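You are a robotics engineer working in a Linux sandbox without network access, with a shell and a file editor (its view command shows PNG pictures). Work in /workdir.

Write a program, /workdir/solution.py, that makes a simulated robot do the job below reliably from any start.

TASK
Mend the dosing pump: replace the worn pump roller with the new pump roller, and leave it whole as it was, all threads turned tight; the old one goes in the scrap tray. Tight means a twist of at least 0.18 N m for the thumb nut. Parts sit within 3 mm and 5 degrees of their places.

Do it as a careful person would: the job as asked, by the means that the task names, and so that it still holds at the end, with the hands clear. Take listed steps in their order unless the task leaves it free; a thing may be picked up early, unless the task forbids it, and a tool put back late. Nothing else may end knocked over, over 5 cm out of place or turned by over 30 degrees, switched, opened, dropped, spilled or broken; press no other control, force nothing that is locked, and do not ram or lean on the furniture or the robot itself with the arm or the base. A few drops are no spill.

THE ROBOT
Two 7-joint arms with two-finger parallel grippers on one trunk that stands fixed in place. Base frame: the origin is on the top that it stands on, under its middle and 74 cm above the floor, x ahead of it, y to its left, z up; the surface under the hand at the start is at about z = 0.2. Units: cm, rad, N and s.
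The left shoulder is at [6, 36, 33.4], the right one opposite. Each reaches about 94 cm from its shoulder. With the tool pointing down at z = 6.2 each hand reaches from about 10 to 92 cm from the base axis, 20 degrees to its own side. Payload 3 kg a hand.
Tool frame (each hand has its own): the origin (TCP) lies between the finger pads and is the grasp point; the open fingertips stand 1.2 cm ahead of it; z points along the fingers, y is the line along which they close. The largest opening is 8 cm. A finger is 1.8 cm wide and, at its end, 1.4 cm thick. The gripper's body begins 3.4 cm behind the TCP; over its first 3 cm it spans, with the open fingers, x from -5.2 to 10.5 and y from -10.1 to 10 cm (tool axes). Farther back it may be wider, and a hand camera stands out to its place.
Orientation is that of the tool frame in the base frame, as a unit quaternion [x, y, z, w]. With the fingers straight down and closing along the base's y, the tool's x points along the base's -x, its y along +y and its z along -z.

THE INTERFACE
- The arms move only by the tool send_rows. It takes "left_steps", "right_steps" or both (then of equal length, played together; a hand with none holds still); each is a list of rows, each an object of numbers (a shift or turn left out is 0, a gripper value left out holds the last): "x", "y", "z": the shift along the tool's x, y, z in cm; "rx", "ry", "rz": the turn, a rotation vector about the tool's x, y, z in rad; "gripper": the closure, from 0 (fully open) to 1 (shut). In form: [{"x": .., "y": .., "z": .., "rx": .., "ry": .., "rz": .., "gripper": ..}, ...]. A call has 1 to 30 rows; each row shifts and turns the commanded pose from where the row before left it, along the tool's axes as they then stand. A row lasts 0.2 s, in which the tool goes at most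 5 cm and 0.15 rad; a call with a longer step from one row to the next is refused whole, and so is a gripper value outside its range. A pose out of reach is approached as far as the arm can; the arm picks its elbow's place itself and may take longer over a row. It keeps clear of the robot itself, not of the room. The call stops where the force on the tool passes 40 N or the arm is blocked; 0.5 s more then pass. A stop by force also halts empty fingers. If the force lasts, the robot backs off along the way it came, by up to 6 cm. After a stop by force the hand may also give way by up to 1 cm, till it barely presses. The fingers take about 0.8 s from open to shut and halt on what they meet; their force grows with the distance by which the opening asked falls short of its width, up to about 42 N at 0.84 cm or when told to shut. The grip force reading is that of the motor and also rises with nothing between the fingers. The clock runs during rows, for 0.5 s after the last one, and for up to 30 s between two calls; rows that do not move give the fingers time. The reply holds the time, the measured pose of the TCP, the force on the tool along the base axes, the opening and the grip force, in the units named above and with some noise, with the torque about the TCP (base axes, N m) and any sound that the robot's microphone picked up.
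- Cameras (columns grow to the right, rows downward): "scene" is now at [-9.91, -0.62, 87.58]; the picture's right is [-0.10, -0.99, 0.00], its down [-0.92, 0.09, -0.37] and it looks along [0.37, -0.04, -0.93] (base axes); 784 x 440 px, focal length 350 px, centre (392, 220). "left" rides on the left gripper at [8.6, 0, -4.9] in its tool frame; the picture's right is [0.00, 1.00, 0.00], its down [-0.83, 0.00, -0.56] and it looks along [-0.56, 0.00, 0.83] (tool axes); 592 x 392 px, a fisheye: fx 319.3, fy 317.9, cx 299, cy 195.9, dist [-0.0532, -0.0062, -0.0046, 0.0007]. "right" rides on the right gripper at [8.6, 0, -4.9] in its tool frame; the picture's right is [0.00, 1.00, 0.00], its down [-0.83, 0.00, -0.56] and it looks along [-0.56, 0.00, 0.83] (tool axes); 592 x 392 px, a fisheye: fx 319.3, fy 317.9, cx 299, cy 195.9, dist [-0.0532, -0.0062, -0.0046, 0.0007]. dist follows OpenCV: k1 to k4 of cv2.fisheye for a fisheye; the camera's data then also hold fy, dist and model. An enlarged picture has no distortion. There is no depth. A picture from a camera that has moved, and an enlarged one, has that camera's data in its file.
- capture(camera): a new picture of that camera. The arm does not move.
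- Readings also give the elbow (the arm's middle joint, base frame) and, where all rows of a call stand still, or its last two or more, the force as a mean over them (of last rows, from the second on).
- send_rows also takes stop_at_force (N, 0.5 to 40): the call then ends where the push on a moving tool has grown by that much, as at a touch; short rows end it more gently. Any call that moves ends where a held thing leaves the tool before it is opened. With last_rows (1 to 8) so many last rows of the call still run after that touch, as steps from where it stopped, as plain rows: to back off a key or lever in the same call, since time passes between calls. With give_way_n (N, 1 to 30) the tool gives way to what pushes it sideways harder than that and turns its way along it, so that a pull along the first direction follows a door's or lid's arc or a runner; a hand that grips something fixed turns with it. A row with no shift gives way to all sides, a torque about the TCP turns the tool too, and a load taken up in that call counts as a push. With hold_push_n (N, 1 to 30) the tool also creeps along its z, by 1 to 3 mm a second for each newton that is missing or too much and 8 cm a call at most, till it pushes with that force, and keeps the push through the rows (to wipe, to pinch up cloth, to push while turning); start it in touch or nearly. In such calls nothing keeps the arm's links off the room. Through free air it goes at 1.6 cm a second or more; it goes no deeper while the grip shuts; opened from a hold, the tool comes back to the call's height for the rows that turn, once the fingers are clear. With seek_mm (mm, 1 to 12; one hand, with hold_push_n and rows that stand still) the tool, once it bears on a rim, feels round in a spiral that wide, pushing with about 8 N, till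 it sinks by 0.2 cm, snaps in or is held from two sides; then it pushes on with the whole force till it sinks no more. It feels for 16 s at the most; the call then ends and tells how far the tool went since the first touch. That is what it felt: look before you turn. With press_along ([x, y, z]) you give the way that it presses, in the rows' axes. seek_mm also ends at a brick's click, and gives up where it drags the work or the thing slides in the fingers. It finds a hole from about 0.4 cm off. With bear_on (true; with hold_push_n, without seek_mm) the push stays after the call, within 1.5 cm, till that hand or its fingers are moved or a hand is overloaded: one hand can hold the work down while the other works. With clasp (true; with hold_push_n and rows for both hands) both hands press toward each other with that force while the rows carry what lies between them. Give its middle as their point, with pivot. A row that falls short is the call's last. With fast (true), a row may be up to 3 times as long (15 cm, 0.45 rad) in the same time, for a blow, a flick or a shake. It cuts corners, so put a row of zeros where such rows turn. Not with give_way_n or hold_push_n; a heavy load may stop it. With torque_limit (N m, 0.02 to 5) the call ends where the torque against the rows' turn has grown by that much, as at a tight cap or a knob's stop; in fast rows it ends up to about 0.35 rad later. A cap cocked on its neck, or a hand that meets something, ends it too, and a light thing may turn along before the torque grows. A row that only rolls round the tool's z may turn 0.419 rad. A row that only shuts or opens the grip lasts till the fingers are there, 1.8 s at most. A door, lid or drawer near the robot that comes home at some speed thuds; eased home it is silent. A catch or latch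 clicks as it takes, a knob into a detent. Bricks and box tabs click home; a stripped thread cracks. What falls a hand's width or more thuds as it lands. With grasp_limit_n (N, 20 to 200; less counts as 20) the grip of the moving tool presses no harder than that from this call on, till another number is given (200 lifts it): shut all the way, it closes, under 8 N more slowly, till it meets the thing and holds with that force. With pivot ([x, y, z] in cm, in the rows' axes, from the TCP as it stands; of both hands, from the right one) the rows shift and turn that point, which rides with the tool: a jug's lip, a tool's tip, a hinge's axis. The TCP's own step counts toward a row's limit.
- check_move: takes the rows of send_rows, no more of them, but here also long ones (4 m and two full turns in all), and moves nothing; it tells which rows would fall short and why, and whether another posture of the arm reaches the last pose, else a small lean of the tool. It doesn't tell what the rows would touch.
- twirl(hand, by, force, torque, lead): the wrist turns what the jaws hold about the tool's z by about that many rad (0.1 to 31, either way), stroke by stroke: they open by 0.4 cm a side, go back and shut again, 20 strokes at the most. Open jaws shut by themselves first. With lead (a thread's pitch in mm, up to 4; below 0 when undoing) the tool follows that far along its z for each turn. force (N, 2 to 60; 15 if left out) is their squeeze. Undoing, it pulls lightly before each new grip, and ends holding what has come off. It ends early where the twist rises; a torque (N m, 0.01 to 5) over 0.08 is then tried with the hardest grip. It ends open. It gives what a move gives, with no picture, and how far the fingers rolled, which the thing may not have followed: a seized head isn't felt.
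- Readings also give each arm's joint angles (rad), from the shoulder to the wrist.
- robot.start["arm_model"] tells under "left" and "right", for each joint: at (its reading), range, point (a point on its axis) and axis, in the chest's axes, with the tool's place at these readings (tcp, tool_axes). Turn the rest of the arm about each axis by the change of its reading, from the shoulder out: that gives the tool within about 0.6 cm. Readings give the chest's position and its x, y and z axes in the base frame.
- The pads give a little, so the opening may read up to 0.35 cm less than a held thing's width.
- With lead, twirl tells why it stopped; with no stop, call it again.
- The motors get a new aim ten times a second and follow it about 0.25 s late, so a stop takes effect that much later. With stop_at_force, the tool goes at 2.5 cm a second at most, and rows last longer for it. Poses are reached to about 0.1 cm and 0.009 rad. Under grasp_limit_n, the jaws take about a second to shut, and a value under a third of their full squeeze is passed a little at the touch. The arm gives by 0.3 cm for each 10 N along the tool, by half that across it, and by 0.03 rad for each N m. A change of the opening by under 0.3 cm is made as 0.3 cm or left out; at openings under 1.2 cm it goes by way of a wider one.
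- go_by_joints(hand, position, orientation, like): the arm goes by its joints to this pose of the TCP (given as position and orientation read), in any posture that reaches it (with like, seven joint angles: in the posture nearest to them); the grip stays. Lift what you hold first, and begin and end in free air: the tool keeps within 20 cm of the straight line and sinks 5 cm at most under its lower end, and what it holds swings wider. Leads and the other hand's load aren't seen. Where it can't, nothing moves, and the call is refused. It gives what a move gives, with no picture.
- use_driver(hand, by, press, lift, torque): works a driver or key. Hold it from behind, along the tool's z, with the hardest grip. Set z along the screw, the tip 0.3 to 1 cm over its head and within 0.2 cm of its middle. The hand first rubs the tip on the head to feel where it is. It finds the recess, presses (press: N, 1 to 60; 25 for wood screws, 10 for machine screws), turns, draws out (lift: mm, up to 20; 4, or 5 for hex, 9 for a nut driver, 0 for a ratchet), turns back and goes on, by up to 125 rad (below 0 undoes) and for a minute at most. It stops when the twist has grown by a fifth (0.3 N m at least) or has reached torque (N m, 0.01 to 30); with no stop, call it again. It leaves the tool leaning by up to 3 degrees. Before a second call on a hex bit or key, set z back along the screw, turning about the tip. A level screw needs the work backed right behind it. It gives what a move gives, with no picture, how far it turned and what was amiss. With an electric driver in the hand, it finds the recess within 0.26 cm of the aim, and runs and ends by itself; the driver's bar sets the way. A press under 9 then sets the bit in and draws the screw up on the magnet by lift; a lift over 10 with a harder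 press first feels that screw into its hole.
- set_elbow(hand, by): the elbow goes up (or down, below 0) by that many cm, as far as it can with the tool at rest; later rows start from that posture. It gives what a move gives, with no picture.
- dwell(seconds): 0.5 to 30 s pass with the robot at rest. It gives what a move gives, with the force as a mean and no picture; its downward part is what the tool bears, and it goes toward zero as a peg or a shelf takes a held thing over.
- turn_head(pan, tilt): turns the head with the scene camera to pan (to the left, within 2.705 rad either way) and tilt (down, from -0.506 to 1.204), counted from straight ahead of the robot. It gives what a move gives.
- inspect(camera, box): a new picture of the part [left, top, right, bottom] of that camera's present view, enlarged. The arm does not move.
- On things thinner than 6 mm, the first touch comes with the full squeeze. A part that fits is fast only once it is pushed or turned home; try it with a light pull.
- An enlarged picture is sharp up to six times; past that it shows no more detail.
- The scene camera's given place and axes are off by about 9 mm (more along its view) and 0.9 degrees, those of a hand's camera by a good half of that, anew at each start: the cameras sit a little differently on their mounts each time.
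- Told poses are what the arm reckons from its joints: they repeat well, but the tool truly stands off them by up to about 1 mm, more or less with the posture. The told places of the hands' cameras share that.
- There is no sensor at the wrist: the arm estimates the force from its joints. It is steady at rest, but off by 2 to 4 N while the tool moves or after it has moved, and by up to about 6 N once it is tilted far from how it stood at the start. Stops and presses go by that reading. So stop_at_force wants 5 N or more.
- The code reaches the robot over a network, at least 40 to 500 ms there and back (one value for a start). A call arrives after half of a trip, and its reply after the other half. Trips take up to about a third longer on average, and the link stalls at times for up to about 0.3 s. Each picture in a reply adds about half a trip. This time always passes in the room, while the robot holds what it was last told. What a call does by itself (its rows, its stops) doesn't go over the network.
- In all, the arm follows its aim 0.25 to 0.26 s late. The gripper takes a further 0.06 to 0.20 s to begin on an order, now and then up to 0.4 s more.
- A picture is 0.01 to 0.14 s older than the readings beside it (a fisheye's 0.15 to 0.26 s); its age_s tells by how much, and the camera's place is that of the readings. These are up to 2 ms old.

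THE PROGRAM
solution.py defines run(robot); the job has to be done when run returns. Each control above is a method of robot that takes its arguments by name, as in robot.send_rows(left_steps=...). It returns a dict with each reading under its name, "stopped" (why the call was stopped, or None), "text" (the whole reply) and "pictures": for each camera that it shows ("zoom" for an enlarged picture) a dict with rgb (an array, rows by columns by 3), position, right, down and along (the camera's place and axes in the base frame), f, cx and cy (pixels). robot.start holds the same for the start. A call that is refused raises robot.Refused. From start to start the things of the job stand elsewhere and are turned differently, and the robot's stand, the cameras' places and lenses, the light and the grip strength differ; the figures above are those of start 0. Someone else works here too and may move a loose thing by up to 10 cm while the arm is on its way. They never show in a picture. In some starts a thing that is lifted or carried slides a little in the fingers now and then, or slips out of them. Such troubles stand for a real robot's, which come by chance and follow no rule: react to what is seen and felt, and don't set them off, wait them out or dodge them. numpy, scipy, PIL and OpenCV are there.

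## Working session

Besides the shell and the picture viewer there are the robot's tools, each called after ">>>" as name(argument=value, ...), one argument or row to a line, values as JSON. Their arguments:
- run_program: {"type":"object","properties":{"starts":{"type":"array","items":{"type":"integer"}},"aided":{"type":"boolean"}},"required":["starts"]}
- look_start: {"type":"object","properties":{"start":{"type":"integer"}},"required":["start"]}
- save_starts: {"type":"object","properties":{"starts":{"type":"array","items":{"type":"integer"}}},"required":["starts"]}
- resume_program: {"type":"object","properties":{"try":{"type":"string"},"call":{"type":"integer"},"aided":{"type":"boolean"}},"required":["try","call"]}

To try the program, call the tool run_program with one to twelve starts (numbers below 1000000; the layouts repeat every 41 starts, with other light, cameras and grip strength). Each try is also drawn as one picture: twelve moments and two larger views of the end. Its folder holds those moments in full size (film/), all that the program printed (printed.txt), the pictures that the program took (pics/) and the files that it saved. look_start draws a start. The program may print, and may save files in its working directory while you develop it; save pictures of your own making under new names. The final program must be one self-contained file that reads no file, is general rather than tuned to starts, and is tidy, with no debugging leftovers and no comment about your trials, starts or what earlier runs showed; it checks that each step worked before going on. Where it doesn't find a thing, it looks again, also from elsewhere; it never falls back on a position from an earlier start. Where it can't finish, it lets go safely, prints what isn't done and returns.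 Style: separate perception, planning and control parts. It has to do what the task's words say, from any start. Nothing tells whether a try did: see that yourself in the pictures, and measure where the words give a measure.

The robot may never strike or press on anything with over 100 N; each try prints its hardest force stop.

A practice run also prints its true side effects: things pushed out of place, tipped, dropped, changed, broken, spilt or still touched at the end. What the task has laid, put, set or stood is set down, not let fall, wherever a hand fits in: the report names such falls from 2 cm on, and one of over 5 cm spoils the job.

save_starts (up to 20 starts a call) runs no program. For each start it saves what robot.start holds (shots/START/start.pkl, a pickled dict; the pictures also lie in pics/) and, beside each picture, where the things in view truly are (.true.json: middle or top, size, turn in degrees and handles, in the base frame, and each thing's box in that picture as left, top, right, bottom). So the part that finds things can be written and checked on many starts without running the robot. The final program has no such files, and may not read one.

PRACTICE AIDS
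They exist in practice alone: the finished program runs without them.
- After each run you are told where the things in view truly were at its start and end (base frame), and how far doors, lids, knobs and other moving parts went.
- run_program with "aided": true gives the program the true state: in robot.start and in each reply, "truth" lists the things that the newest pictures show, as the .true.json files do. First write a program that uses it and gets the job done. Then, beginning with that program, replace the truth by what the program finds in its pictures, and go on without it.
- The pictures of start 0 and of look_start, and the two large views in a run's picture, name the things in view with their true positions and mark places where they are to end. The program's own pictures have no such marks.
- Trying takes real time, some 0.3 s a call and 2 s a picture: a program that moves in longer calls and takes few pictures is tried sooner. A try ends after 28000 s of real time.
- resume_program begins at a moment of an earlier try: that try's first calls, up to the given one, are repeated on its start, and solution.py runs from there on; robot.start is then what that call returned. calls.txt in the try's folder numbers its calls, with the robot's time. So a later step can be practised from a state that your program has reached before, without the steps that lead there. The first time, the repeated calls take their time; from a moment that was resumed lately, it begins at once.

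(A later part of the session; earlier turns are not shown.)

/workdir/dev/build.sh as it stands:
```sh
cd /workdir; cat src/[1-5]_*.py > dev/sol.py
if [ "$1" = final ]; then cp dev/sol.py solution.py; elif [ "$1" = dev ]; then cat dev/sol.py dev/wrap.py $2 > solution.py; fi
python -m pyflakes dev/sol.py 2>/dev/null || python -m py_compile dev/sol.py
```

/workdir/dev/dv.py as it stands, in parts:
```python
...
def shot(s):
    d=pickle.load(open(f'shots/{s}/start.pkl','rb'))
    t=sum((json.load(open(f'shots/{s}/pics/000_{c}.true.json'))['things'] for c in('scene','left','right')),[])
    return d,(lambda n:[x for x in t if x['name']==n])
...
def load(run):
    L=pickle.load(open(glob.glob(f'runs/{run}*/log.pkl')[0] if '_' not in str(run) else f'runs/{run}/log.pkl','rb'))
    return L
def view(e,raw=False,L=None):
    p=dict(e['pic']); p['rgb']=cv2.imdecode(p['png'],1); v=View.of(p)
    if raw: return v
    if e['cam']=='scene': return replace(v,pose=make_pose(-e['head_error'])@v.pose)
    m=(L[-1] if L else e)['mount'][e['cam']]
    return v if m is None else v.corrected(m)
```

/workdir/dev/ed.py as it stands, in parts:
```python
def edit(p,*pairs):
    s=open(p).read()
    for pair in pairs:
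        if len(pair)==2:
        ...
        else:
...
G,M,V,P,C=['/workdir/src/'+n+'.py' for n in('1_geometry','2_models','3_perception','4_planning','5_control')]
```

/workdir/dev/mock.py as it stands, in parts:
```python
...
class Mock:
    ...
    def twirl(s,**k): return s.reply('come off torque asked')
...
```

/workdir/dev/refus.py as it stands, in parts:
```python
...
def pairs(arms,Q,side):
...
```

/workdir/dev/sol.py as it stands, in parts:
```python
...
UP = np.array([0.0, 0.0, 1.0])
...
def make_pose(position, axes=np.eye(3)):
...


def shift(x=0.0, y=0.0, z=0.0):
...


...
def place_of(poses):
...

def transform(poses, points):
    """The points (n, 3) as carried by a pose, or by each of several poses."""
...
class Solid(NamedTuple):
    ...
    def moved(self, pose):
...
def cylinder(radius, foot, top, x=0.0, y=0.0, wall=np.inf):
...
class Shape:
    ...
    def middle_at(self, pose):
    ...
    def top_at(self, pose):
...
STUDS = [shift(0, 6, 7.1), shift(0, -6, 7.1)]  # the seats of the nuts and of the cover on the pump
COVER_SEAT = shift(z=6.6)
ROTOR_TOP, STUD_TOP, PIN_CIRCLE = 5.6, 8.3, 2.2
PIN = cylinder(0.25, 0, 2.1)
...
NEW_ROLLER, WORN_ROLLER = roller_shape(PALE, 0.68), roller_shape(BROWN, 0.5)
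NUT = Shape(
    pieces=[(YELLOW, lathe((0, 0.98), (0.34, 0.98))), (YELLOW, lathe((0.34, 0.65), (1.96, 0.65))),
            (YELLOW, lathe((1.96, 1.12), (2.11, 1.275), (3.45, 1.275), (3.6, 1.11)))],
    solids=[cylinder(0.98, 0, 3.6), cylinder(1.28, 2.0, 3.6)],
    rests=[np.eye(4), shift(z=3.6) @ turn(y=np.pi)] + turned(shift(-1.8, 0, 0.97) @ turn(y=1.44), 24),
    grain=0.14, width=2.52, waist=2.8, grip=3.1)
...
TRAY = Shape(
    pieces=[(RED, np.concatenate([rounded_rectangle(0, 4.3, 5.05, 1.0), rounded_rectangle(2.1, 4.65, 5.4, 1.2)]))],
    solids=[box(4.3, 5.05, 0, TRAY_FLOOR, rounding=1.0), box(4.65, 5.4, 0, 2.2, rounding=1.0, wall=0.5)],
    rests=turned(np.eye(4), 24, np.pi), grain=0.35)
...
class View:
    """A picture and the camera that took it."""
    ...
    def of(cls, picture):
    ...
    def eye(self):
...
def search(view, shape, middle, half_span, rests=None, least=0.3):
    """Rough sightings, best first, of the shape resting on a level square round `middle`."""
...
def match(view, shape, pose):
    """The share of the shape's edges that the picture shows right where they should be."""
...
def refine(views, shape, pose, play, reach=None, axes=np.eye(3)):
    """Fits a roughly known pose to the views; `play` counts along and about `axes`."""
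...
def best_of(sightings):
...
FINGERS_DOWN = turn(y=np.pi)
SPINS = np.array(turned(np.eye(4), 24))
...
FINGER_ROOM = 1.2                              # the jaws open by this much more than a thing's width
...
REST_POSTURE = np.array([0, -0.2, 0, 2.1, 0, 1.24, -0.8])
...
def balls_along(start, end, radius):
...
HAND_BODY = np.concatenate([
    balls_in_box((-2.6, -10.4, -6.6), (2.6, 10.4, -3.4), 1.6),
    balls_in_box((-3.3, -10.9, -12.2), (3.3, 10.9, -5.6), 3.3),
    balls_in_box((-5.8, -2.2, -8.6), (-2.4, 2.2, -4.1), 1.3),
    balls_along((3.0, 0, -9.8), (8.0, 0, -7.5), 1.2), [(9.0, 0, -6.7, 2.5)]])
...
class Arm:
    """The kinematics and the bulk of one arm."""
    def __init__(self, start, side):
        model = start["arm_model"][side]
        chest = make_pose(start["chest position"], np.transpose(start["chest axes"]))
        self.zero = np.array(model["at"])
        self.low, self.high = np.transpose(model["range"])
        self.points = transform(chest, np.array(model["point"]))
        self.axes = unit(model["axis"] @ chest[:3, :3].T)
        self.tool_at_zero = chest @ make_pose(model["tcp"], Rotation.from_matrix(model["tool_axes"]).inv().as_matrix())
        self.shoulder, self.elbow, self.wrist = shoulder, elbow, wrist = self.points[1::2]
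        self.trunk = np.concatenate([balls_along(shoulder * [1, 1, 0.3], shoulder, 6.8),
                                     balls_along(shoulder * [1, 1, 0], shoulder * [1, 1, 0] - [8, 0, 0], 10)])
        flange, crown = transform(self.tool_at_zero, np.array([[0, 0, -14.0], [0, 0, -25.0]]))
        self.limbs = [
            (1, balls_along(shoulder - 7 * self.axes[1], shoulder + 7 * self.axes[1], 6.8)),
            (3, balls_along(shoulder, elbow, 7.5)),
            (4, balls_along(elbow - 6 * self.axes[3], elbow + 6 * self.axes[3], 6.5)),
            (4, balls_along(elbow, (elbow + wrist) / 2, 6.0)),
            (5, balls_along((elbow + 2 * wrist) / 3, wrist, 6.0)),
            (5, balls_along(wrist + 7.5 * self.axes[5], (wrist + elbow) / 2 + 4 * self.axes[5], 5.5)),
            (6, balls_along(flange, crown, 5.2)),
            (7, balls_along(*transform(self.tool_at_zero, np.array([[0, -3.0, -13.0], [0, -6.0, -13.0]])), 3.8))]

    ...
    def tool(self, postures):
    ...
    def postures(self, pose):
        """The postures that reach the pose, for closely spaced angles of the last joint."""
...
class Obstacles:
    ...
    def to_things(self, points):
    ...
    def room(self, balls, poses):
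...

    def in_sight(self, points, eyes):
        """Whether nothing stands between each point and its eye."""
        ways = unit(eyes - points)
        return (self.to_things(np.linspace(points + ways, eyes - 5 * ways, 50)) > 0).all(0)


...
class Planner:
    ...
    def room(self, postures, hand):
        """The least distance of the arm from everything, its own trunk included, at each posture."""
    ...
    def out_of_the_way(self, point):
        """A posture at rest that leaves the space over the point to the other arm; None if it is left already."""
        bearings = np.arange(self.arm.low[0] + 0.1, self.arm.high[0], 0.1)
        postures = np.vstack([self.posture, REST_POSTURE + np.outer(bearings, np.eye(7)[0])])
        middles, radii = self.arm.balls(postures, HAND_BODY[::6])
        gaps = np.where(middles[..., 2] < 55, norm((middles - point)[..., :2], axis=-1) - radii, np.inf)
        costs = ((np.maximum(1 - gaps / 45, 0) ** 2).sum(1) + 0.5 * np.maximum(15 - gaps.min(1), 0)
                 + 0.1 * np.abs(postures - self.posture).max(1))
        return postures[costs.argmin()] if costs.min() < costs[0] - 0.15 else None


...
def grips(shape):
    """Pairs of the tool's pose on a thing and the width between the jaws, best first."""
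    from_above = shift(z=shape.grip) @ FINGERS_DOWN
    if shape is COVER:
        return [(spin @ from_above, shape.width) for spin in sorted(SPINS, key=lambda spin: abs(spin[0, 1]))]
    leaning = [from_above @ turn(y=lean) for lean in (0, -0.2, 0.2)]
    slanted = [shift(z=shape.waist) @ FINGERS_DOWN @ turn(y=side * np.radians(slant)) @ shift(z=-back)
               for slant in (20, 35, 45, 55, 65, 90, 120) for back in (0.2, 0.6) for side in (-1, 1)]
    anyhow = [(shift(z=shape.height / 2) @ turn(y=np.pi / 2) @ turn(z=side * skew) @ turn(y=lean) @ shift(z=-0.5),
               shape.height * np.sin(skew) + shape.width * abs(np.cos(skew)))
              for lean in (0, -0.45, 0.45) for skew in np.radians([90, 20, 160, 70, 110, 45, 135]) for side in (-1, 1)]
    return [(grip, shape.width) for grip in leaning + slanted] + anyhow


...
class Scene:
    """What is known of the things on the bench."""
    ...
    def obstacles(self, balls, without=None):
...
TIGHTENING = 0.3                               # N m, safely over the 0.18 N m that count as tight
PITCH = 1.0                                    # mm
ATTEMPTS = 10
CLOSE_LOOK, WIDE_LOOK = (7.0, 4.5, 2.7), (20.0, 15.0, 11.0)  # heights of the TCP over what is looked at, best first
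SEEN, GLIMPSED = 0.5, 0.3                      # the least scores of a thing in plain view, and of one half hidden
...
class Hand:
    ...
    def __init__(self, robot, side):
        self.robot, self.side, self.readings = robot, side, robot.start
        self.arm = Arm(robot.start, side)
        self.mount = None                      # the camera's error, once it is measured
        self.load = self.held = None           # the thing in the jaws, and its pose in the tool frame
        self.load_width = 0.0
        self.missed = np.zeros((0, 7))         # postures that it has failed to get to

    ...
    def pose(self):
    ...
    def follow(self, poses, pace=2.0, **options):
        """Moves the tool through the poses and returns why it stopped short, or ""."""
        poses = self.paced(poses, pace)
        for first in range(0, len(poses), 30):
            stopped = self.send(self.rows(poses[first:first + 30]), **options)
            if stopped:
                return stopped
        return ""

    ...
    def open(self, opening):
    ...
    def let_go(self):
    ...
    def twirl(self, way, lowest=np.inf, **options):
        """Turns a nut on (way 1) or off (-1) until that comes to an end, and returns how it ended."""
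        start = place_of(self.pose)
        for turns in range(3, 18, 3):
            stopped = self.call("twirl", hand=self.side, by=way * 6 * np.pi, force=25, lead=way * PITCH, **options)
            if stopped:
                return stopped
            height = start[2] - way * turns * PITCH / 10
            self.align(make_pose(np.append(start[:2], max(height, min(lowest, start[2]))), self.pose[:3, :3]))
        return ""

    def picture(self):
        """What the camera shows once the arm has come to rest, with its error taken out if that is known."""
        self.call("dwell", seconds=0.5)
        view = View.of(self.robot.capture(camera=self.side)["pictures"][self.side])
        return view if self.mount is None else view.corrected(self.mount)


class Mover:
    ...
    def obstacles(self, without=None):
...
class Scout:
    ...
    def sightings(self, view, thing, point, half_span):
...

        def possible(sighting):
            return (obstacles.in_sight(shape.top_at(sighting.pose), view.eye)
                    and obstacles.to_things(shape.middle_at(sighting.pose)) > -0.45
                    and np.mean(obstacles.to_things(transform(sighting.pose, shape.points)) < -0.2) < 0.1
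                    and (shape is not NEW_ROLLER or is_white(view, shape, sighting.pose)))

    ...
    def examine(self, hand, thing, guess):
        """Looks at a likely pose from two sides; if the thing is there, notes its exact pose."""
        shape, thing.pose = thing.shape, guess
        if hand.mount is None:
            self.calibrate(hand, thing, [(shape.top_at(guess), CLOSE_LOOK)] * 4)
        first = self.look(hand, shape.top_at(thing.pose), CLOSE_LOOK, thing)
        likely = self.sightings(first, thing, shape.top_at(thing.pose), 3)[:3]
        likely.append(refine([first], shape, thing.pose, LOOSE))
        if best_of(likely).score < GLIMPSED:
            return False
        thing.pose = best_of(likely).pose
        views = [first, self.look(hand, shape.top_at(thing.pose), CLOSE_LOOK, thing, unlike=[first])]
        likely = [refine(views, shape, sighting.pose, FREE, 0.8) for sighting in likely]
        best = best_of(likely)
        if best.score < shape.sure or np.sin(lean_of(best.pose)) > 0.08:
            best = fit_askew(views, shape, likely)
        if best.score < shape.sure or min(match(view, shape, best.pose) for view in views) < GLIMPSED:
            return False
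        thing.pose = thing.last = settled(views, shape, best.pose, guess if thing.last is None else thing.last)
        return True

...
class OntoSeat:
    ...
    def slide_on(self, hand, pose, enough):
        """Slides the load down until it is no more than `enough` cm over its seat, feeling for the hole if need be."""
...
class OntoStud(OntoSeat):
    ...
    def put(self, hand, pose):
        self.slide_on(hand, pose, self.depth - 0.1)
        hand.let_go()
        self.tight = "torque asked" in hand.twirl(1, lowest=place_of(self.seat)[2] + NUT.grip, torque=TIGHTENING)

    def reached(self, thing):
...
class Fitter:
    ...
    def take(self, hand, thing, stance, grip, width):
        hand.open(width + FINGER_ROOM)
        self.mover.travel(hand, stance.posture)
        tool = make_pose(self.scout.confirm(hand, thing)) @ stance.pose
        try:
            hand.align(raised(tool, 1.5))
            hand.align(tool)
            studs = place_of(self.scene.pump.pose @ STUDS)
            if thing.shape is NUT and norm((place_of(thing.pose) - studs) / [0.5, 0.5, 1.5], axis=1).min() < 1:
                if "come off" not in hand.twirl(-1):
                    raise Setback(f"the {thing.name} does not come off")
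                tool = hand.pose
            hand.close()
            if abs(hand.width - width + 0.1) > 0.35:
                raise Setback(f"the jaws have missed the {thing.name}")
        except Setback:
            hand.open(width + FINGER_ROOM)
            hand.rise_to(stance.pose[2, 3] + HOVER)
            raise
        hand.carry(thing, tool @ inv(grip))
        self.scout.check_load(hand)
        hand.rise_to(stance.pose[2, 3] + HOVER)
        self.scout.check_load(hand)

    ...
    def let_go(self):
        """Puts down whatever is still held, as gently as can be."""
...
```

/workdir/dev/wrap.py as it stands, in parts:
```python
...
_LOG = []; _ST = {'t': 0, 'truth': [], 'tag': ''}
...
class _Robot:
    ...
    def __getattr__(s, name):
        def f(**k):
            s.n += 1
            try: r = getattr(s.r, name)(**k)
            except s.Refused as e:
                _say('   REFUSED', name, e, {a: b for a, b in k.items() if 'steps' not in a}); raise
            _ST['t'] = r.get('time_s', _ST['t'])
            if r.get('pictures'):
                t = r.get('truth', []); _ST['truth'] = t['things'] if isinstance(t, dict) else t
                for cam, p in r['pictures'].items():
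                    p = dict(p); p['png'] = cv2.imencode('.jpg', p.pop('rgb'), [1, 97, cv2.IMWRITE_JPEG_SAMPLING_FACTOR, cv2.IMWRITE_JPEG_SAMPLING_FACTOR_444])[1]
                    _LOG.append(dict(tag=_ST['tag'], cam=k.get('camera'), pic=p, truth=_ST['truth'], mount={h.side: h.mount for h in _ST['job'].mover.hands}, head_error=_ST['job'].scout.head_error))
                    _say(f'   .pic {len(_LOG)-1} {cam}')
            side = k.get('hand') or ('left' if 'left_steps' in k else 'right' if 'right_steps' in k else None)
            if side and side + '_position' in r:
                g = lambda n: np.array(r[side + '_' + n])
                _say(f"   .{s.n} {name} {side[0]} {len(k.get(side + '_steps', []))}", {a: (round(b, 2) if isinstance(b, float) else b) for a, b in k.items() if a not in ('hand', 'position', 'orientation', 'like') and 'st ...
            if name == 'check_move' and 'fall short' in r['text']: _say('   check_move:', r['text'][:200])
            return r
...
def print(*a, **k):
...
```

View /workdir/dev/a.png

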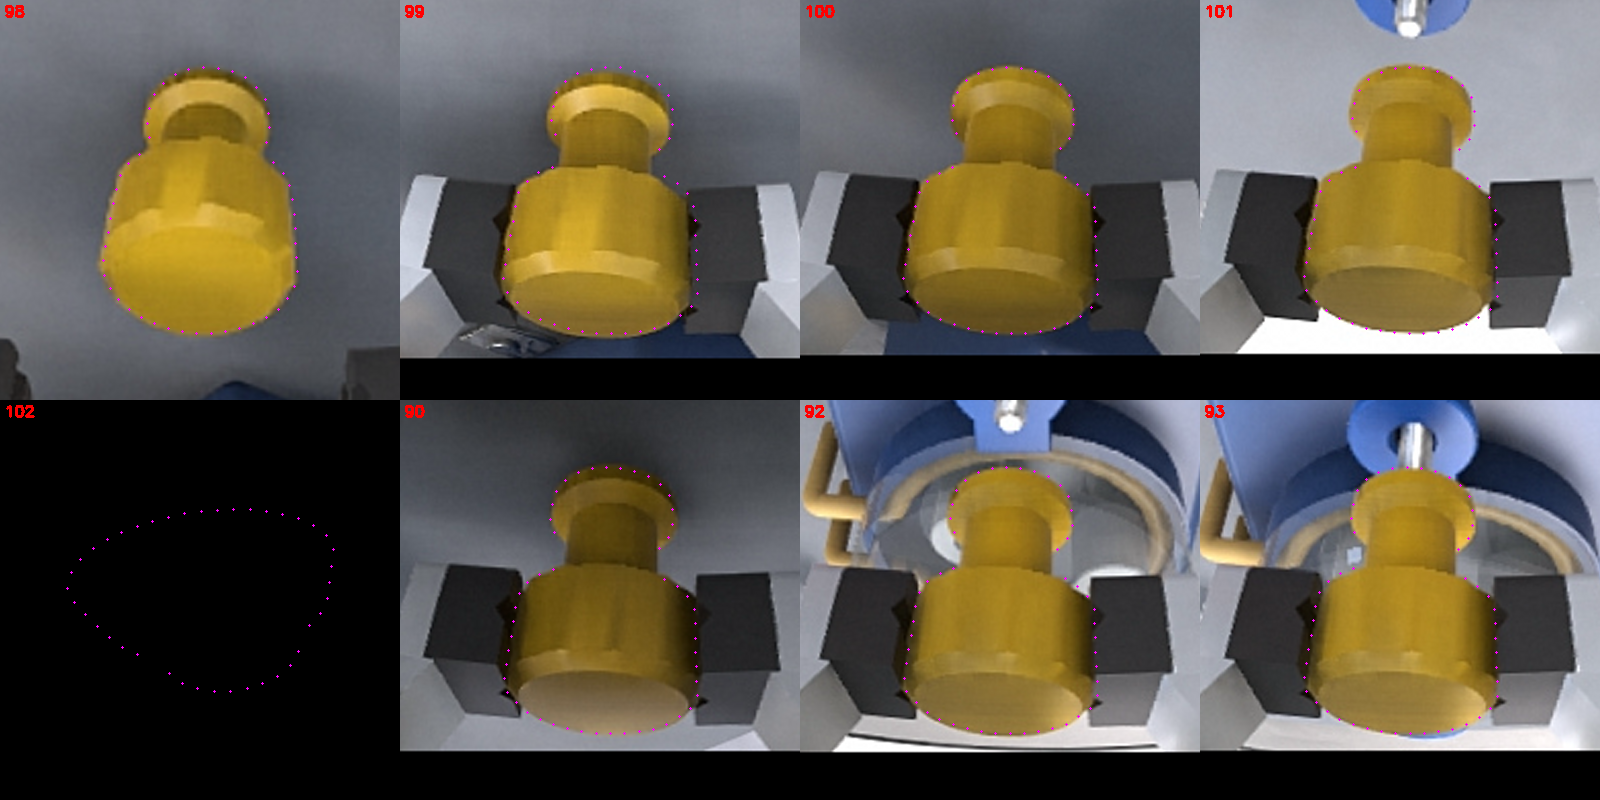

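```bash
cd /workdir && ls runs/012_start28 | head; sed -n '468,486p' runs/012_start28/calls.txt | cut -c1-200; cat > dev/t12.py <<'EOF'
from dv import *
L=load('012_start28'); ims=[]
CAM=make_pose([8.6,0,-4.9],np.transpose([[0,1,0],[-0.83,0,-0.56],[-0.56,0,0.83]]))
d,_=shot(28); v0=View.of(d['pictures']['left']); H=make_pose(d['left_position'],Rotation.from_quat(d['left_orientation']).as_matrix())
CAM=inv(H)@v0.pose; print(CAM)
for i in (30,31,33,39,40,42,90,91,92,93,99,100,101,102,146,147,148,149):
    e=L[i]; v=view(e,L=L); hand=view(e,raw=True).pose@inv(CAM)
    s=best_of(refine([v],NUT,hand@shift(x,y,3.05)@FINGERS_DOWN,np.array([.3,.3,.3,.01,.01,.1]),0.4) for x in(-.1,.1) for y in(-.1,.1))
    print(i,round(s.score,2),place_of(inv(hand)@s.pose),'hand from camera',place_of(hand))
EOF
python dev/t12.py
```

```text
calls.txt
film
film.png
log.pkl
out.txt
pics
printed.txt
solution.py
468 1113.6 s send_rows
469 1114.6 s dwell
470 1114.7 s capture
471 1116.7 s go_by_joints
472 1118.8 s go_by_joints
473 1118.9 s check_move
474 1120.9 s send_rows
475 1122.0 s dwell
476 1122.0 s capture
477 1123.5 s send_rows
478 1124.5 s dwell
479 1124.6 s capture
480 1125.5 s send_rows
481 1127.3 s send_rows
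482 1147.4 s twirl
483 1149.0 s send_rows
484 1151.1 s go_by_joints
485 1152.4 s go_by_joints
486 1153.9 s go_by_joints
[[ 0.   -0.83 -0.56  8.74]
 [ 1.    0.    0.    0.03]
 [ 0.   -0.56  0.83 -4.79]
 [ 0.    0.    0.    1.  ]]
30 0.88 [0.22 0.03 3.1 ] hand from camera [30.76 29.45 11.55]
31 0.9 [0.21 0.03 3.11] hand from camera [30.74 29.39 13.62]
33 0.8 [0.23 0.01 3.46] hand from camera [33.7  51.96  6.51]
39 0.81 [0.25 0.03 3.13] hand from camera [30.82 41.36 11.62]
40 0.74 [0.26 0.03 3.12] hand from camera [30.78 41.34 13.6 ]
42 0.81 [0.26 0.05 3.12] hand from camera [41.4  47.61  6.52]
90 0.59 [0.09 0.01 2.99] hand from camera [33.76 52.09  3.21]
91 0.62 [0.1  0.01 2.98] hand from camera [33.78 52.06  6.52]
92 0.82 [0.14 0.01 2.94] hand from camera [30.81 29.76 13.5 ]
93 0.83 [0.11 0.01 2.96] hand from camera [30.86 29.71 11.96]
99 0.85 [0.36 0.02 2.94] hand from camera [40.99 47.57  3.19]
100 0.87 [0.37 0.02 2.94] hand from camera [40.98 47.57  6.46]
101 0.9 [0.32 0.01 2.98] hand from camera [30.71 41.85 13.46]
102 0.88 [0.34 0.02 2.96] hand from camera [30.73 41.87 11.92]
146 0.81 [0.2  0.01 3.1 ] hand from camera [31.02 29.45 11.59]
147 0.79 [0.23 0.01 3.08] hand from camera [30.94 29.42 13.67]
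148 0.7 [0.2  0.01 3.11] hand from camera [30.77 41.37 13.63]
149 0.73 [0.19 0.01 3.11] hand from camera [30.76 41.33 12.13]
```

```bash
cd /workdir && cat > dev/t13.py <<'EOF'
from dv import *
import re
run=sys.argv[1]; L=load(run); s=int(run.split('start')[1])
d,_=shot(s%41); arms={k:Arm(d,k) for k in('left','right')}
last={}
n=0
for l in open(f'runs/{run}/out.txt'):
    m=re.search(r'\.\d+ (\w+) ([lr]) .*\} \[(.*?)\] F.* q \[(.*?)\]',l)
    if m: last[m[2]]=(np.array(m[3].split(),float),np.array(m[4].split(),float),m[1])
    m=re.search(r'\.pic (\d+) (left|right)',l)
    if m and m[2][0] in last and int(sys.argv[2])<=int(m[1])<=int(sys.argv[3]):
        e=L[int(m[1])]; v=view(e,raw=True); p,q,how=last[m[2][0]]
        if n==0: print({k:x for k,x in e['pic'].items() if k!='png'}); n=1
        print(m[1],how[:4],'tcp in cam',transform(inv(v.pose),p[None])[0],'fk-told',place_of(arms[m[2]].tool(q[None])[0])-p,q)
EOF
python dev/t13.py 012_start28 85 103; python dev/t13.py 012_start6 60 75
```

```text
{'position': array([39.31, 35.54, 19.7 ]), 'right': array([-0., -1.,  0.]), 'down': array([-0.83,  0.  ,  0.56]), 'along': array([-0.56,  0.  , -0.83]), 'f': 319.3, 'cx': 299.0, 'cy': 195.9, 'fy': 317.9, 'dist': array([-0.05, -0.01, -0.  ,  0.  ]), 'model': 'fisheye', 'age_s': 0.193}
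85 send tcp in cam [0.01 4.3  8.74] fk-told [-0.09 -0.23  0.01] [-1.55  0.3   1.76  2.7   2.58 -0.57  0.7 ]
86 send tcp in cam [-0.13  4.38  8.73] fk-told [0.11 0.04 0.03] [-1.55  0.29  1.74  2.69  2.6  -0.57 -0.65]
87 go_b tcp in cam [-0.11  4.35  8.7 ] fk-told [ 0.12 -0.19 -0.04] [-1.3   0.38  0.94  2.46  2.53 -0.54 -0.64]
88 send tcp in cam [-0.13  4.46  8.83] fk-told [ 0.02  0.05 -0.08] [-1.43  0.44  1.09  2.49  2.38 -0.57 -1.8 ]
89 send tcp in cam [-0.15  4.47  8.89] fk-told [-0.07 -0.07  0.06] [-1.24  0.5   0.91  2.51  2.21 -0.49 -1.99]
90 send tcp in cam [-0.14  4.49  8.88] fk-told [-0.22 -0.09  0.01] [-1.07  0.54  0.75  2.52  2.08 -0.42 -1.84]
91 send tcp in cam [-0.11  4.48  8.84] fk-told [ 0.09 -0.    0.13] [-1.24  0.5   0.92  2.51  2.2  -0.5  -1.98]
92 go_b tcp in cam [-0.14  4.38  8.74] fk-told [0.   0.09 0.02] [-1.13  0.33  1.57  2.68  2.5  -0.56 -0.56]
93 send tcp in cam [-0.13  4.37  8.76] fk-told [-0.03  0.14  0.03] [-0.99  0.33  1.44  2.69  2.44 -0.52 -0.5 ]
94 go_b tcp in cam [-0.03  4.3   8.72] fk-told [0.06 0.22 0.06] [-0.02 -0.56  0.35  3.02  0.29  0.67 -3.35]
95 go_b tcp in cam [-0.18  4.44  8.83] fk-told [-0.24 -0.16 -0.03] [-1.3  -0.18  1.43  2.65 -2.78 -0.55 -2.28]
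96 go_b tcp in cam [-0.08  4.33  8.74] fk-told [0.19 0.18 0.19] [-2.04  0.96  1.49  2.69 -1.35  0.99 -3.11]
97 send tcp in cam [0.1  4.35 8.73] fk-told [ 0.1  -0.2   0.09] [-2.02  0.81  1.48  2.7  -1.25  0.86 -1.83]
98 send tcp in cam [0.12 4.35 8.7 ] fk-told [0.18 0.31 0.15] [-1.88  0.83  1.28  2.66 -1.41  0.8  -1.88]
99 send tcp in cam [0.11 4.31 8.73] fk-told [0.19 0.35 0.12] [-1.78  0.88  1.15  2.62 -1.52  0.79 -1.81]
100 send tcp in cam [0.08 4.35 8.73] fk-told [-0.13 -0.21 -0.09] [-1.88  0.84  1.28  2.67 -1.41  0.81 -1.87]
101 send tcp in cam [-0.11  4.4   8.77] fk-told [-0.05 -0.12 -0.01] [-1.95 -0.31  1.53  2.7  -2.5  -0.54 -2.56]
102 send tcp in cam [-0.17  4.43  8.77] fk-told [0.14 0.08 0.05] [-2.11 -0.31  1.68  2.7  -2.45 -0.5  -2.62]
103 send tcp in cam [0.08 4.34 8.73] fk-told [0.07 0.06 0.06] [-2.4   1.03  2.    2.94 -1.05  1.12 -2.61]
{'position': array([ 23.69, -11.11,  14.26]), 'right': array([-0.87,  0.5 ,  0.  ]), 'down': array([0.42, 0.72, 0.56]), 'along': array([ 0.28,  0.49, -0.83]), 'f': 319.3, 'cx': 299.0, 'cy': 195.9, 'fy': 317.9, 'dist': array([-0.05, -0.01, -0.  ,  0.  ]), 'model': 'fisheye', 'age_s': 0.231}
60 send tcp in cam [-0.05  4.23  8.88] fk-told [0.16 0.2  0.05] [ 0.77  0.09  0.19  2.75 -0.04  0.3  -0.04]
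61 send tcp in cam [-0.1   4.36  8.92] fk-told [ 0.19 -0.02  0.17] [ 0.88  0.08  0.08  2.75 -0.05  0.31  1.27]
62 send tcp in cam [-0.09  4.37  8.94] fk-told [ 0.14 -0.42 -0.09] [ 0.9   0.43  0.03  2.17 -0.03  0.55  1.22]
63 send tcp in cam [-0.07  4.29  8.83] fk-told [ 0.28 -0.24 -0.1 ] [ 0.64  0.45  0.28  2.16 -0.21  0.56  0.04]
64 go_b tcp in cam [0.14 4.28 8.95] fk-told [-0.15  0.23  0.13] [ 0.77  0.52  0.16  2.15 -0.17  0.48 -1.8 ]
65 send tcp in cam [0.08 4.31 8.88] fk-told [-0.33  0.53  0.25] [ 0.78  0.6   0.15  2.12 -0.19  0.43 -1.78]
66 send tcp in cam [0.07 4.3  8.85] fk-told [ 0.24 -0.11 -0.13] [ 0.75  0.53  0.17  2.14 -0.18  0.49 -1.79]
67 send tcp in cam [0.1  4.31 8.9 ] fk-told [0.05 0.25 0.13] [ 0.83  0.41  0.32  2.16 -0.22  0.6  -1.83]
68 send tcp in cam [0.05 4.35 8.91] fk-told [ 0.3  -0.32 -0.2 ] [ 0.83  0.42  0.31  2.17 -0.23  0.59 -1.82]
69 send tcp in cam [0.12 4.36 8.93] fk-told [ 0.21 -0.13  0.02] [ 0.79  0.33  0.36  2.17 -0.19  0.67 -1.85]
70 send tcp in cam [0.01 4.28 8.82] fk-told [ 0.17 -0.14  0.14] [ 0.96  0.31  0.19  2.17 -0.09  0.67 -0.62]
71 go_b tcp in cam [0.06 4.27 8.84] fk-told [ 0.16 -0.12 -0.07] [ 0.4   0.08  0.87  2.75 -0.18  0.34 -0.65]
72 send tcp in cam [-0.06  4.31  8.84] fk-told [ 0.21 -0.07 -0.04] [ 0.55  0.07  0.73  2.74 -0.13  0.36  0.63]
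73 send tcp in cam [-0.05  4.29  8.85] fk-told [-0.09  0.18  0.17] [ 0.65  0.23  0.56  2.71 -0.48  0.26  0.62]
74 send tcp in cam [-0.06  4.26  8.85] fk-told [-0.09 -0.   -0.03] [ 0.79  0.35  0.38  2.66 -0.67  0.21  0.76]
75 send tcp in cam [-0.03  4.31  8.83] fk-told [-0.12 -0.27 -0.04] [ 0.65  0.23  0.56  2.71 -0.48  0.28  0.61]
```

```bash
cd /workdir && cat > dev/t13.py <<'EOF'
from dv import *
import re
np.set_printoptions(precision=3)
for run in sys.argv[1:]:
  L=load(run); last={}; A={'left':[],'right':[]}; B={'left':[],'right':[]}; E=[]
  for l in open(f'runs/{run}/out.txt'):
    m=re.search(r'\.\d+ (\w+) ([lr]) .*\} \[(.*?)\] F.* q \[(.*?)\]',l)
    if m: last[m[2]]=np.array(m[3].split(),float)
    m=re.search(r'examine: .* nut True.*ERR \[(.*?)\]',l)
    if m: E.append(np.array(m[1].split(),float))
    m=re.search(r'\.pic (\d+) (left|right)',l)
    if m and m[2][0] in last:
        v=view(L[int(m[1])],raw=True); A[m[2]].append(np.hstack([v.pose[:3,:3],np.eye(3)])); B[m[2]].append(v.eye-last[m[2][0]])
  for k in A:
    if len(A[k])>20:
        a,b=np.concatenate(A[k]),np.concatenate(B[k]); x=np.linalg.lstsq(a[:,:5],b,rcond=None)[0]; r=(b-a[:,:5]@x).reshape(-1,3)
        print(run,k,'c',x[:3],'d',x[3:],'res',np.median(np.abs(r),0),'perception bias',np.median(E,0))
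d,_=shot(28); print(d['left_orientation'],d['left_position'],d['pictures']['left']['position'].tolist(),d['pictures']['left']['right'].tolist(),d['chest position'],d['left_joint angles'])
EOF
python dev/t13.py 012_start28 012_start6 012_start1 012_start24 011_start0 011_start2 011_start22 011_start3 009_start5
```

```text
012_start28 left c [ 0.003 -4.415 -8.79 ] d [-0.139  0.029] res [0.019 0.014 0.014] perception bias [-0.12   0.07   0.015]
012_start6 right c [ 0.003 -4.337 -8.915] d [-0.006  0.09 ] res [0.013 0.014 0.02 ] perception bias [-0.02   0.06  -0.025]
012_start1 right c [ 0.01  -4.336 -8.91 ] d [0.042 0.082] res [0.013 0.015 0.016] perception bias [0.095 0.05  0.015]
012_start24 right c [-0.008 -4.346 -8.906] d [-0.035  0.069] res [0.013 0.011 0.015] perception bias [-0.025  0.06  -0.025]
011_start0 right c [ 0.008 -4.347 -8.905] d [-0.025  0.07 ] res [0.009 0.014 0.015] perception bias [-0.02   0.045 -0.025]
011_start2 right c [ 0.006 -4.348 -8.906] d [-0.068  0.013] res [0.013 0.014 0.016] perception bias [-0.07 -0.02 -0.03]
011_start22 right c [-0.008 -4.34  -8.919] d [0.1 0. ] res [0.015 0.012 0.018] perception bias [ 0.12   0.075 -0.045]
011_start3 right c [-0.009 -4.349 -8.899] d [ 0.049 -0.039] res [0.011 0.011 0.014] perception bias [ 0.125 -0.07  -0.03 ]
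009_start5 right c [ 0.003 -4.35  -8.906] d [-0.064  0.018] res [0.015 0.013 0.016] perception bias [-0.13  -0.055 -0.06 ]
[0.0, 1.0, 0.0, 0.0] [42.74, 51.85, 37.46] [34.0, 51.88, 42.25] [-0.001, 1.0, -0.0007] [-0.0, 0.0, 33.41] [-0.447, -0.485, 0.035, 2.447, 0.017, 1.18, -0.422]
```

```bash
cd /workdir && cat > dev/t11.py <<'EOF'
import sys; sys.path.insert(0,'dev')
from refus import *
out,q=pickle.load(open('runs/013_start17/probe.pkl','rb'))
st=pickle.load(open('shots/17/start.pkl','rb')); arms={k:Arm(st,k) for k in('left','right')}
print(arms['left'].low,arms['left'].high)
for b,yaw,z,lean,poses,text in out:
    m=re.search(r'\(row (\d+): (.*?);',text)
    if not m or 'other' not in m[2] or int(m[1])<4: continue
    T=poses[int(m[1])-1]; P=arms['right'].postures(T)
    if not len(P): continue
    p=P[np.abs(P[:,2]).argmin()]
    print(b,round(yaw,1),z,lean,' '.join(f'{n}:{g:.1f}' for g,n in [x for x in pairs(arms,{'left':q,'right':p},'right') if '/o.' in x[1]][:2]))
EOF
python dev/t11.py | awk 'NR%2==1'; cat dev/ed.py; cat dev/mock.py
```

```text
[-2.86 -1.73 -2.86  0.1  -2.86 -0.58 -3.65] [2.86 1.73 2.86 3.04 2.86 3.12 2.08]
-1.55 3.1 14 0 crown/o.upper:-0.4 hand/o.trunk:-0.3
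-1.0 0.0 7 0.6 cam/o.trunk:-1.2 hand/o.trunk:1.4
-1.0 1.6 14 0 hand/o.trunk:-1.2 crown/o.sh:0.4
-1.0 3.1 7 0 crown/o.sh:-0.8 crown/o.upper:2.6
-1.0 3.9 14 0 cable/o.sh:-1.5 crown/o.sh:-0.2
-0.5 0.0 7 0.6 foreside/o.sh:-1.9 cam/o.trunk:-1.2
-0.5 0.8 14 0 crown/o.sh:0.3 foreside/o.sh:1.9
-0.5 2.4 7 0 crown/o.sh:-0.4 foreside/o.sh:2.4
-0.5 3.1 2 0 crown/o.sh:-1.3 hand/o.trunk:1.7
-0.5 3.1 14 0 crown/o.sh:0.3 foreside/o.sh:1.5
-0.5 5.5 7 0.6 foreside/o.sh:-0.8 fing/o.trunk:3.1
0.0 0.8 7 0 foreside/o.sh:-4.2 foreside/o.trunk:-0.1
0.0 1.6 7 0 foreside/o.sh:-3.9 foreside/o.trunk:0.2
0.0 2.4 7 0 foreside/o.sh:-4.0 foreside/o.trunk:0.1
def edit(p,*pairs):
    s=open(p).read()
    for pair in pairs:
        if len(pair)==2:
            a,b=pair; assert s.count(a)>=1,('missing',a); s=s.replace(a,b)
        else:
            a,z,b=pair; i=s.index(a); j=s.index(z,i) if z else len(s); s=s[:i]+b+s[j:]
    open(p,'w').write(s)
G,M,V,P,C=['/workdir/src/'+n+'.py' for n in('1_geometry','2_models','3_perception','4_planning','5_control')]
"""Kinematic dry run of the planning on saved layouts: python dev/mock.py [-v] starts..."""
from dv import *
import sol, types
class Mock:
    class Refused(Exception): pass
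    def __init__(s,d):
        s.start=d; s.arm={h:Arm(d,h) for h in('left','right')}; s.q={h:np.array(d[h+'_joint angles']) for h in s.arm}; s.w={h:8 for h in s.arm}; s.nj=0; s.want=2
    def reply(s,stopped=None):
        r={'stopped':stopped,'text':''}
        for h in s.arm:
            T=s.arm[h].tool(s.q[h][None])[0]; r.update({h+'_position':T[:3,3],h+'_orientation':Rotation.from_matrix(T[:3,:3]).as_quat(),h+'_joint angles':s.q[h],h+'_width':s.w[h]})
        return r
    def run(s,h,rows):
        q=s.q[h]; T=s.arm[h].tool(q[None])[0]
        for r in rows:
            v=np.array([r.get(k,0) for k in('x','y','z','rx','ry','rz')]); T=T@make_pose(v[:3],rotation(v[3:]))
            q=s.arm[h].track(q[None]+0.003,T[None])
            if q is None: return None
            q=q[0]
        c=s.arm[h].postures(T)
        if len(c) and norm(c-q,axis=1).min()<0.3: q=c[norm(c-q,axis=1).argmin()]
        return q
    def send_rows(s,left_steps=None,right_steps=None,**k):
        h='left' if left_steps else 'right'; rows=left_steps or right_steps
        if 'gripper' in rows[0]: g=rows[0]['gripper']; s.w[h]=s.want if g==1 else 8*(1-g); return s.reply()
        q=s.run(h,rows)
        if q is not None: s.q[h]=q
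        return s.reply()
    def check_move(s,left_steps=None,right_steps=None): return {'text':'fall short' if s.run('left' if left_steps else 'right',left_steps or right_steps) is None else ''}
    def go_by_joints(s,hand,like,**k): s.q[hand]=np.array(like); s.nj+=1; return s.reply()
    def twirl(s,**k): return s.reply('come off torque asked')
    def dwell(s,**k): return s.reply()
def dry(start,verbose=False,override=None,slip=None):
    d,T=shot(start); R=Mock(d); job=Repair(R); sc=job.scene; log=[]
    say=lambda *a:log.append(' '.join(map(str,a)))
    sol.print=lambda t:None if t.startswith('Done') else say('!!',t)
    c=T('pump cover')[0]; P=make_pose([*c['centre'][:2],.2])@turn(z=np.radians(c['yaw']+90))
    lf=T('dosing pump leaflet') or [{'centre':np.add(c['centre'],[23,3,0]),'yaw':-90}]
    new=min(T('pump roller'),key=lambda x:x['centre'][2]); tr_=T('doser scrap')[0]
    truth={sc.new_roller:make_pose(np.add(new['centre'],[0,0,-1.1])),sc.tray:make_pose([*tr_['top'][:2],.2])@turn(z=np.radians(tr_['yaw']+90)),sc.worn_roller:P@shift(-2.2,0,ROTOR_TOP)}
    if override: override(sc,truth,P)
    sol.Hand.picture=lambda h:types.SimpleNamespace(eye=transform(h.pose,CAMERA_IN_HAND)[0])
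    S=job.scout
    def find_pump():
        S.note_pump(P); job.mover.choose_hand()
        for h in job.mover.hands[::-1]: job.mover.clear_the_way(h,sc.middle)
        sc.leaflet.pose=make_pose([*lf[0]['centre'][:2],.2])@turn(z=np.radians(lf[0]['yaw']+90))@shift(-9.4)
    def survey():
        vs=[]; knob,*nuts=(t.shape.top_at(t.pose) for t in[sc.cover,*sc.nuts])
        for p,hh in [(knob,CLOSE_LOOK)]*2+[(p,CLOSE_LOOK[-1:]) for p in(*nuts,knob)]: vs.append(S.look(job.mover.hands[0],p,hh,unlike=vs))
        sc.spots=(sc.middle+grid(27,1.5)).reshape(-1,3); r=transform(inv(P),sc.spots)
        sc.bare=np.min([abs(r[:,0]+8.5),abs(r[:,1]+23),abs(r[:,1]-25)],0)*job.mover.obstacles().in_sight(sc.spots,S.head_view.eye)*(r[:,1]>-23)
    def examine(h,t,g,*a):
        t.pose=g; a=S.look(h,t.shape.top_at(g),CLOSE_LOOK,t); b=S.look(h,t.shape.top_at(g),CLOSE_LOOK,t,unlike=[a]); t.last=g
        base=norm(unit(a.eye-place_of(g))-unit(b.eye-place_of(g)))
        if base<0.35: say('small baseline',t.name,round(base,2))
        return True
    def worn():
        w=truth[sc.worn_roller]; sc.rotor=[WORN_ROLLER.solids[0].moved(P@sp@inv(P)@w) for sp in SPINS[8::8]]+[PIN.moved(w)]; sc.worn_roller.pose=w; return make_pose(place_of(w))
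    S.find_pump,S.survey_pump,S.examine,S.find_worn_roller=find_pump,survey,examine,worn
    S.guesses=lambda t:[t.pose if t.pose is not None else truth.get(t,t.last)]
    S.glance_round=lambda:None; S.confirm=lambda h,t:np.zeros(3); S.check_load=lambda h:None; S.keep_track=lambda:None
    def put(g,h,pose):
        t=h.load; h.move(pose@inv(h.held)); h.release(); g.tight=True
        if lean_of(t.pose)<0.5: t.pose=t.last=make_pose(place_of(pose)*[1,1,0]+[0,0,pose[2,3] if lean_of(pose)<.01 else .2])@turn(z=np.arctan2(pose[1,0],pose[0,0]))
        truth.pop(t,None); say(f'  {t.name[:8]}>{type(g).__name__[:6]}{place_of(pose)[:2].round().astype(int)}'+(f' lean{np.degrees(lean_of(pose)):.0f}' if lean_of(pose)>.01 else ''))
        if slip: slip(sc,t,P)
    sol.Aside.put=sol.OntoSeat.put=sol.OntoStud.put=put
    take=job.fitter.take
    def take2(h,t,st,grip,width):
        R.want=width; sl=np.degrees(np.arctan2(-grip[0,2],-grip[2,2]))
        if abs(sl)>1 or h is not job.mover.hands[0]: say(f'  [{h.side} slant {sl:.0f} cost {st.cost:.1f}]')
        take(h,t,st,grip,width)
    job.fitter.take=take2
    t0=time.process_time(); job.carry_out()
    print(start,job.mover.hands[0].side,f'cpu {time.process_time()-t0:.0f} swings {R.nj}',''.join(l for l in log if verbose or '>' not in l or ('Aside' in l and 'new' in l))[:600 if not verbose else None],flush=True)
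    return job
if __name__=='__main__':
    for a in sys.argv[1:]:
        if a!='-v': dry(int(a),'-v' in sys.argv)
```

```bash
cd /workdir/dev && cat > a.py <<'EOF'
from ed import *
edit(P,
("""        self.trunk = np.concatenate([balls_along(shoulder * [1, 1, 0.3], shoulder, 6.8),
                                     balls_along(shoulder * [1, 1, 0], shoulder * [1, 1, 0] - [8, 0, 0], 10)])
""","""        foot = shoulder * [1, 1, 0]
        self.trunk = np.concatenate([balls_along(foot, foot - [8, 0, 0], 10), balls_along(foot, foot + 16 * UP, 9.2),
                                     balls_along(foot + 22 * UP, shoulder, 6.8)])
"""),
("""        postures = np.vstack([self.posture, REST_POSTURE + np.outer(bearings, np.eye(7)[0])])
""","""        postures = REST_POSTURE + np.outer(bearings, np.eye(7)[0])
        postures = np.vstack([self.posture, postures[self.room(postures, HAND_BODY) > 2]])
"""))
edit(C,
("""        self.mount = None                      # the camera's error, once it is measured
""","""        self.camera = inv(self.pose) @ View.of(robot.start["pictures"][side]).pose
        self.mount = None                      # the camera's error, once it is measured
"""),
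("""        view = View.of(self.robot.capture(camera=self.side)["pictures"][self.side])
""","""        picture = self.robot.capture(camera=self.side)["pictures"][self.side]
        view = replace(View.of(picture), pose=self.pose @ self.camera)
"""),
("""            if stopped:
                return stopped
            height = start""","""            if "no room" in stopped:
                self.missed = np.vstack([self.missed, posture, self.posture])
            if stopped:
                return stopped
            height = start"""),
("""        start = place_of(self.pose)
        for turns""","""        start, posture = place_of(self.pose), self.posture
        for turns"""),
("""        self.slide_on(hand, pose, self.depth - 0.1)
        hand.let_go()
        self.tight = "torque asked" in hand.twirl(1, lowest=place_of(self.seat)[2] + NUT.grip, torque=TIGHTENING)
""","""        self.slide_on(hand, pose, self.depth - LEAD_IN)
        hand.let_go()
        try:
            self.tight = "torque asked" in hand.twirl(1, lowest=place_of(self.seat)[2] + NUT.grip, torque=TIGHTENING)
        finally:
            hand.open(NUT.width + FINGER_ROOM)
"""),
("""PITCH = 1.0                                    # mm
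""","""PITCH = 1.0                                    # mm
LEAD_IN = 0.35                                 # a nut slides further than this onto a stud before its thread begins
"""),
("""        def possible(sighting):
            return (obstacles.in_sight(shape.top_at(sighting.pose), view.eye)
                    and obstacles.to_things(shape.middle_at(sighting.pose)) > -0.45
                    and np.mean(obstacles.to_things(transform(sighting.pose, shape.points)) < -0.2) < 0.1
""","""        def possible(sighting):
            return (obstacles.in_sight(shape.top_at(sighting.pose), view.eye) and obstacles.admit(shape, sighting.pose)
"""),
("""        if best.score < shape.sure or min(match(view, shape, best.pose) for view in views) < GLIMPSED:
            return False
""","""        if (best.score < shape.sure or min(match(view, shape, best.pose) for view in views) < GLIMPSED
                or not self.mover.obstacles(without=thing).admit(shape, best.pose)):
            return False
"""),
("""            if abs(hand.width - width + 0.1) > 0.35:
""","""            if not thing.shape.width - 0.45 < hand.width < width + 0.25:
"""))
edit(P,
("""    def in_sight(self, points, eyes):""","""    def admit(self, shape, pose):
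        \"\"\"Whether a thing can have this pose without being inside something else.\"\"\"
        return (self.to_things(shape.middle_at(pose)) > -0.45
                and np.mean(self.to_things(transform(pose, shape.points)) < -0.2) < 0.1)

    def in_sight(self, points, eyes):"""))
EOF
python a.py; cd ..; python - <<'EOF'
s=open('dev/wrap.py').read()
s=s.replace("""                    _LOG.append(dict(tag""","""                    for h in _ST['job'].mover.hands:
                        if h.side == cam:
                            T = h.pose @ h.camera; p.update(position=T[:3, 3], right=T[:3, 0], down=T[:3, 1], along=T[:3, 2], hand=h.pose, held=h.held)
                    _LOG.append(dict(tag""")
open('dev/wrap.py','w').write(s)
EOF
sh dev/build.sh; cat > dev/t14.py <<'EOF'
from dv import *
sc=Scene(); sc.leaflet.pose=shift(80); P=shift(30,0,.2); sc.pump.pose=P
far=np.array([[500,0,0,1.]])
for dx,dy,dz in [(0,0,0),(.12,0,-.08),(0,.12,-.08),(-.1,.1,-.15)]:
    e=shift(dx,dy,dz); out=[]
    sc.cover.pose=P@COVER_SEAT; sc.rotor=[cylinder(PIN_CIRCLE + 1, 0, ROTOR_TOP + 2.2).moved(P)]
    def show(t,pose):
        o=sc.obstacles(far,t); out.append(f'{t.name[:9]} {float(o.to_things(t.shape.middle_at(pose))):.2f} {np.mean(o.to_things(transform(pose,t.shape.points))<-.2):.2f}')
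    show(sc.nuts[0],e@P@STUDS[0]); show(sc.cover,e@P@COVER_SEAT)
    sc.cover.pose=None; w=P@shift(-2.2,0,ROTOR_TOP); sc.rotor=[WORN_ROLLER.solids[0].moved(P@sp@inv(P)@w) for sp in SPINS[8::8]]+[PIN.moved(w)]
    show(sc.worn_roller,e@w); sc.tray.pose=shift(30,-20,.2); show(sc.worn_roller,e@shift(30,-20,.55))
    sc.worn_roller.pose=shift(30,-20,.5); show(sc.tray,e@sc.tray.pose); sc.worn_roller.pose=None
    print(out)
EOF
python dev/t14.py; (OMP_NUM_THREADS=1 python dev/mock.py 17 28 4 23 27 1 11 12 > dev/m1.txt &  OMP_NUM_THREADS=1 python dev/mock.py 13 14 26 29 24 0 2 3 22 >dev/m2.txt; wait); cat dev/m1.txt dev/m2.txt
```

```text
['first thu 0.60 0.00', 'cover 0.60 0.00', 'worn roll -0.25 0.00', 'worn roll 1.10 0.00', 'scrap tra -0.75 0.00']
['first thu 0.52 0.00', 'cover 0.52 0.00', 'worn roll -0.13 0.00', 'worn roll 1.02 0.00', 'scrap tra -0.67 0.00']
['first thu 0.52 0.00', 'cover 0.52 0.00', 'worn roll -0.13 0.00', 'worn roll 1.02 0.00', 'scrap tra -0.67 0.00']
['first thu 0.45 0.00', 'cover 0.45 0.00', 'worn roll -0.11 0.00', 'worn roll 0.95 0.00', 'scrap tra -0.60 0.00']
17 right cpu 70 swings 54 small baseline new roller 0.34small baseline new roller 0.34!! Trying again, as no hand can get at the new roller.small baseline new roller 0.34!! Trying again, as no hand can get at the new roller.small baseline new roller 0.34!! Trying again, as no hand can get at the new roller.small baseline new roller 0.34!! Trying again, as no hand can get at the new roller.small baseline new roller 0.34!! Trying again, as no hand can get at the new roller.small baseline new roller 0.34!! Trying again, as no hand can get at the new roller.small baseline new roller 0.34!! Trying again, as no hand can get 
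28 left cpu 26 swings 125 
4 left cpu 23 swings 127 
23 left cpu 24 swings 137 
27 left cpu 24 swings 110 
1 right cpu 21 swings 27 
11 right cpu 77 swings 41 small baseline new roller 0.34small baseline new roller 0.34!! Trying again, as no hand can get at the new roller.small baseline new roller 0.34!! Trying again, as no hand can get at the new roller.small baseline new roller 0.34!! Trying again, as no hand can get at the new roller.small baseline new roller 0.34!! Trying again, as no hand can get at the new roller.small baseline new roller 0.34!! Trying again, as no hand can get at the new roller.small baseline new roller 0.34!! Trying again, as no hand can get at the new roller.small baseline new roller 0.34!! Trying again, as no hand can get 
12 right cpu 23 swings 49 
13 right cpu 25 swings 59   [right slant -20 cost 6.9]  new roll>Aside[14 -6]
14 right cpu 22 swings 31 
26 right cpu 25 swings 36 small baseline new roller 0.34small baseline new roller 0.34  [right slant -20 cost 7.1]  new roll>Aside[14 10]
29 right cpu 20 swings 17 
24 right cpu 22 swings 38 
0 right cpu 22 swings 32 
2 right cpu 19 swings 16 
3 right cpu 19 swings 12 
22 right cpu 22 swings 32 
```

```bash
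cd /workdir/dev && cat > a.py <<'EOF'
from ed import *
edit(P,
("""        return (self.to_things(shape.middle_at(pose)) > -0.45
""","""        return ((shape is TRAY or self.to_things(shape.middle_at(pose)) > -0.45)
"""),
("for slant in (20, 35, 45, 55, 65, 90, 120)","for slant in (20, 27, 35, 45, 55, 65, 90, 120)"))
EOF
python a.py; cd ..; sh dev/build.sh; python - <<'EOF'
import sys; sys.path.insert(0,'dev')
from dv import *
o=[]
for s in range(30):
    d,T=shot(s); n=min(T('pump roller'),key=lambda x:x['centre'][2]); c=np.array(n['centre'])
    o.append((round(min(norm(c[:2]-[6,36]),norm(c[:2]-[6,-36])),1),s,c,np.array(T('pump cover')[0]['centre'][:2]),n.get('tilt')))
for x in sorted(o,key=lambda x:x[0])[:9]: print(*x)
EOF
(OMP_NUM_THREADS=1 python dev/mock.py 17 > dev/m1.txt &  OMP_NUM_THREADS=1 python dev/mock.py 11 >dev/m2.txt; wait); cut -c1-300 dev/m1.txt dev/m2.txt
```

```text
13.7 17 [13.3 24.4  1.1] [26.  10.5] 0
14.5 11 [15.9 25.4  1.3] [21.  10.5] 0
14.7 26 [13.4 23.3  1.1] [26.  10.5] 0
14.9 13 [15.8 24.8  1.1] [26.  10.5] 0
17.4 8 [12.2 19.7  1.1] [26.  10.5] 0
18.6 1 [24.2 32.2  1.3] [31.  15.5] 0
18.8 3 [17.6 21.2  1.1] [31.  10.5] 0
19.2 21 [18.8 21.7  1.3] [26.  10.5] 0
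20.3 15 [13.3 17.1  1.1] [31.  20.5] 0
17 right cpu 28 swings 26 small baseline new roller 0.34small baseline new roller 0.34  [right slant -27 cost 7.7]  new roll>Aside[14 10]
11 right cpu 80 swings 41 small baseline new roller 0.34small baseline new roller 0.34!! Trying again, as no hand can get at the new roller.small baseline new roller 0.34!! Trying again, as no hand can get at the new roller.small baseline new roller 0.34!! Trying again, as no hand can get at the new
```

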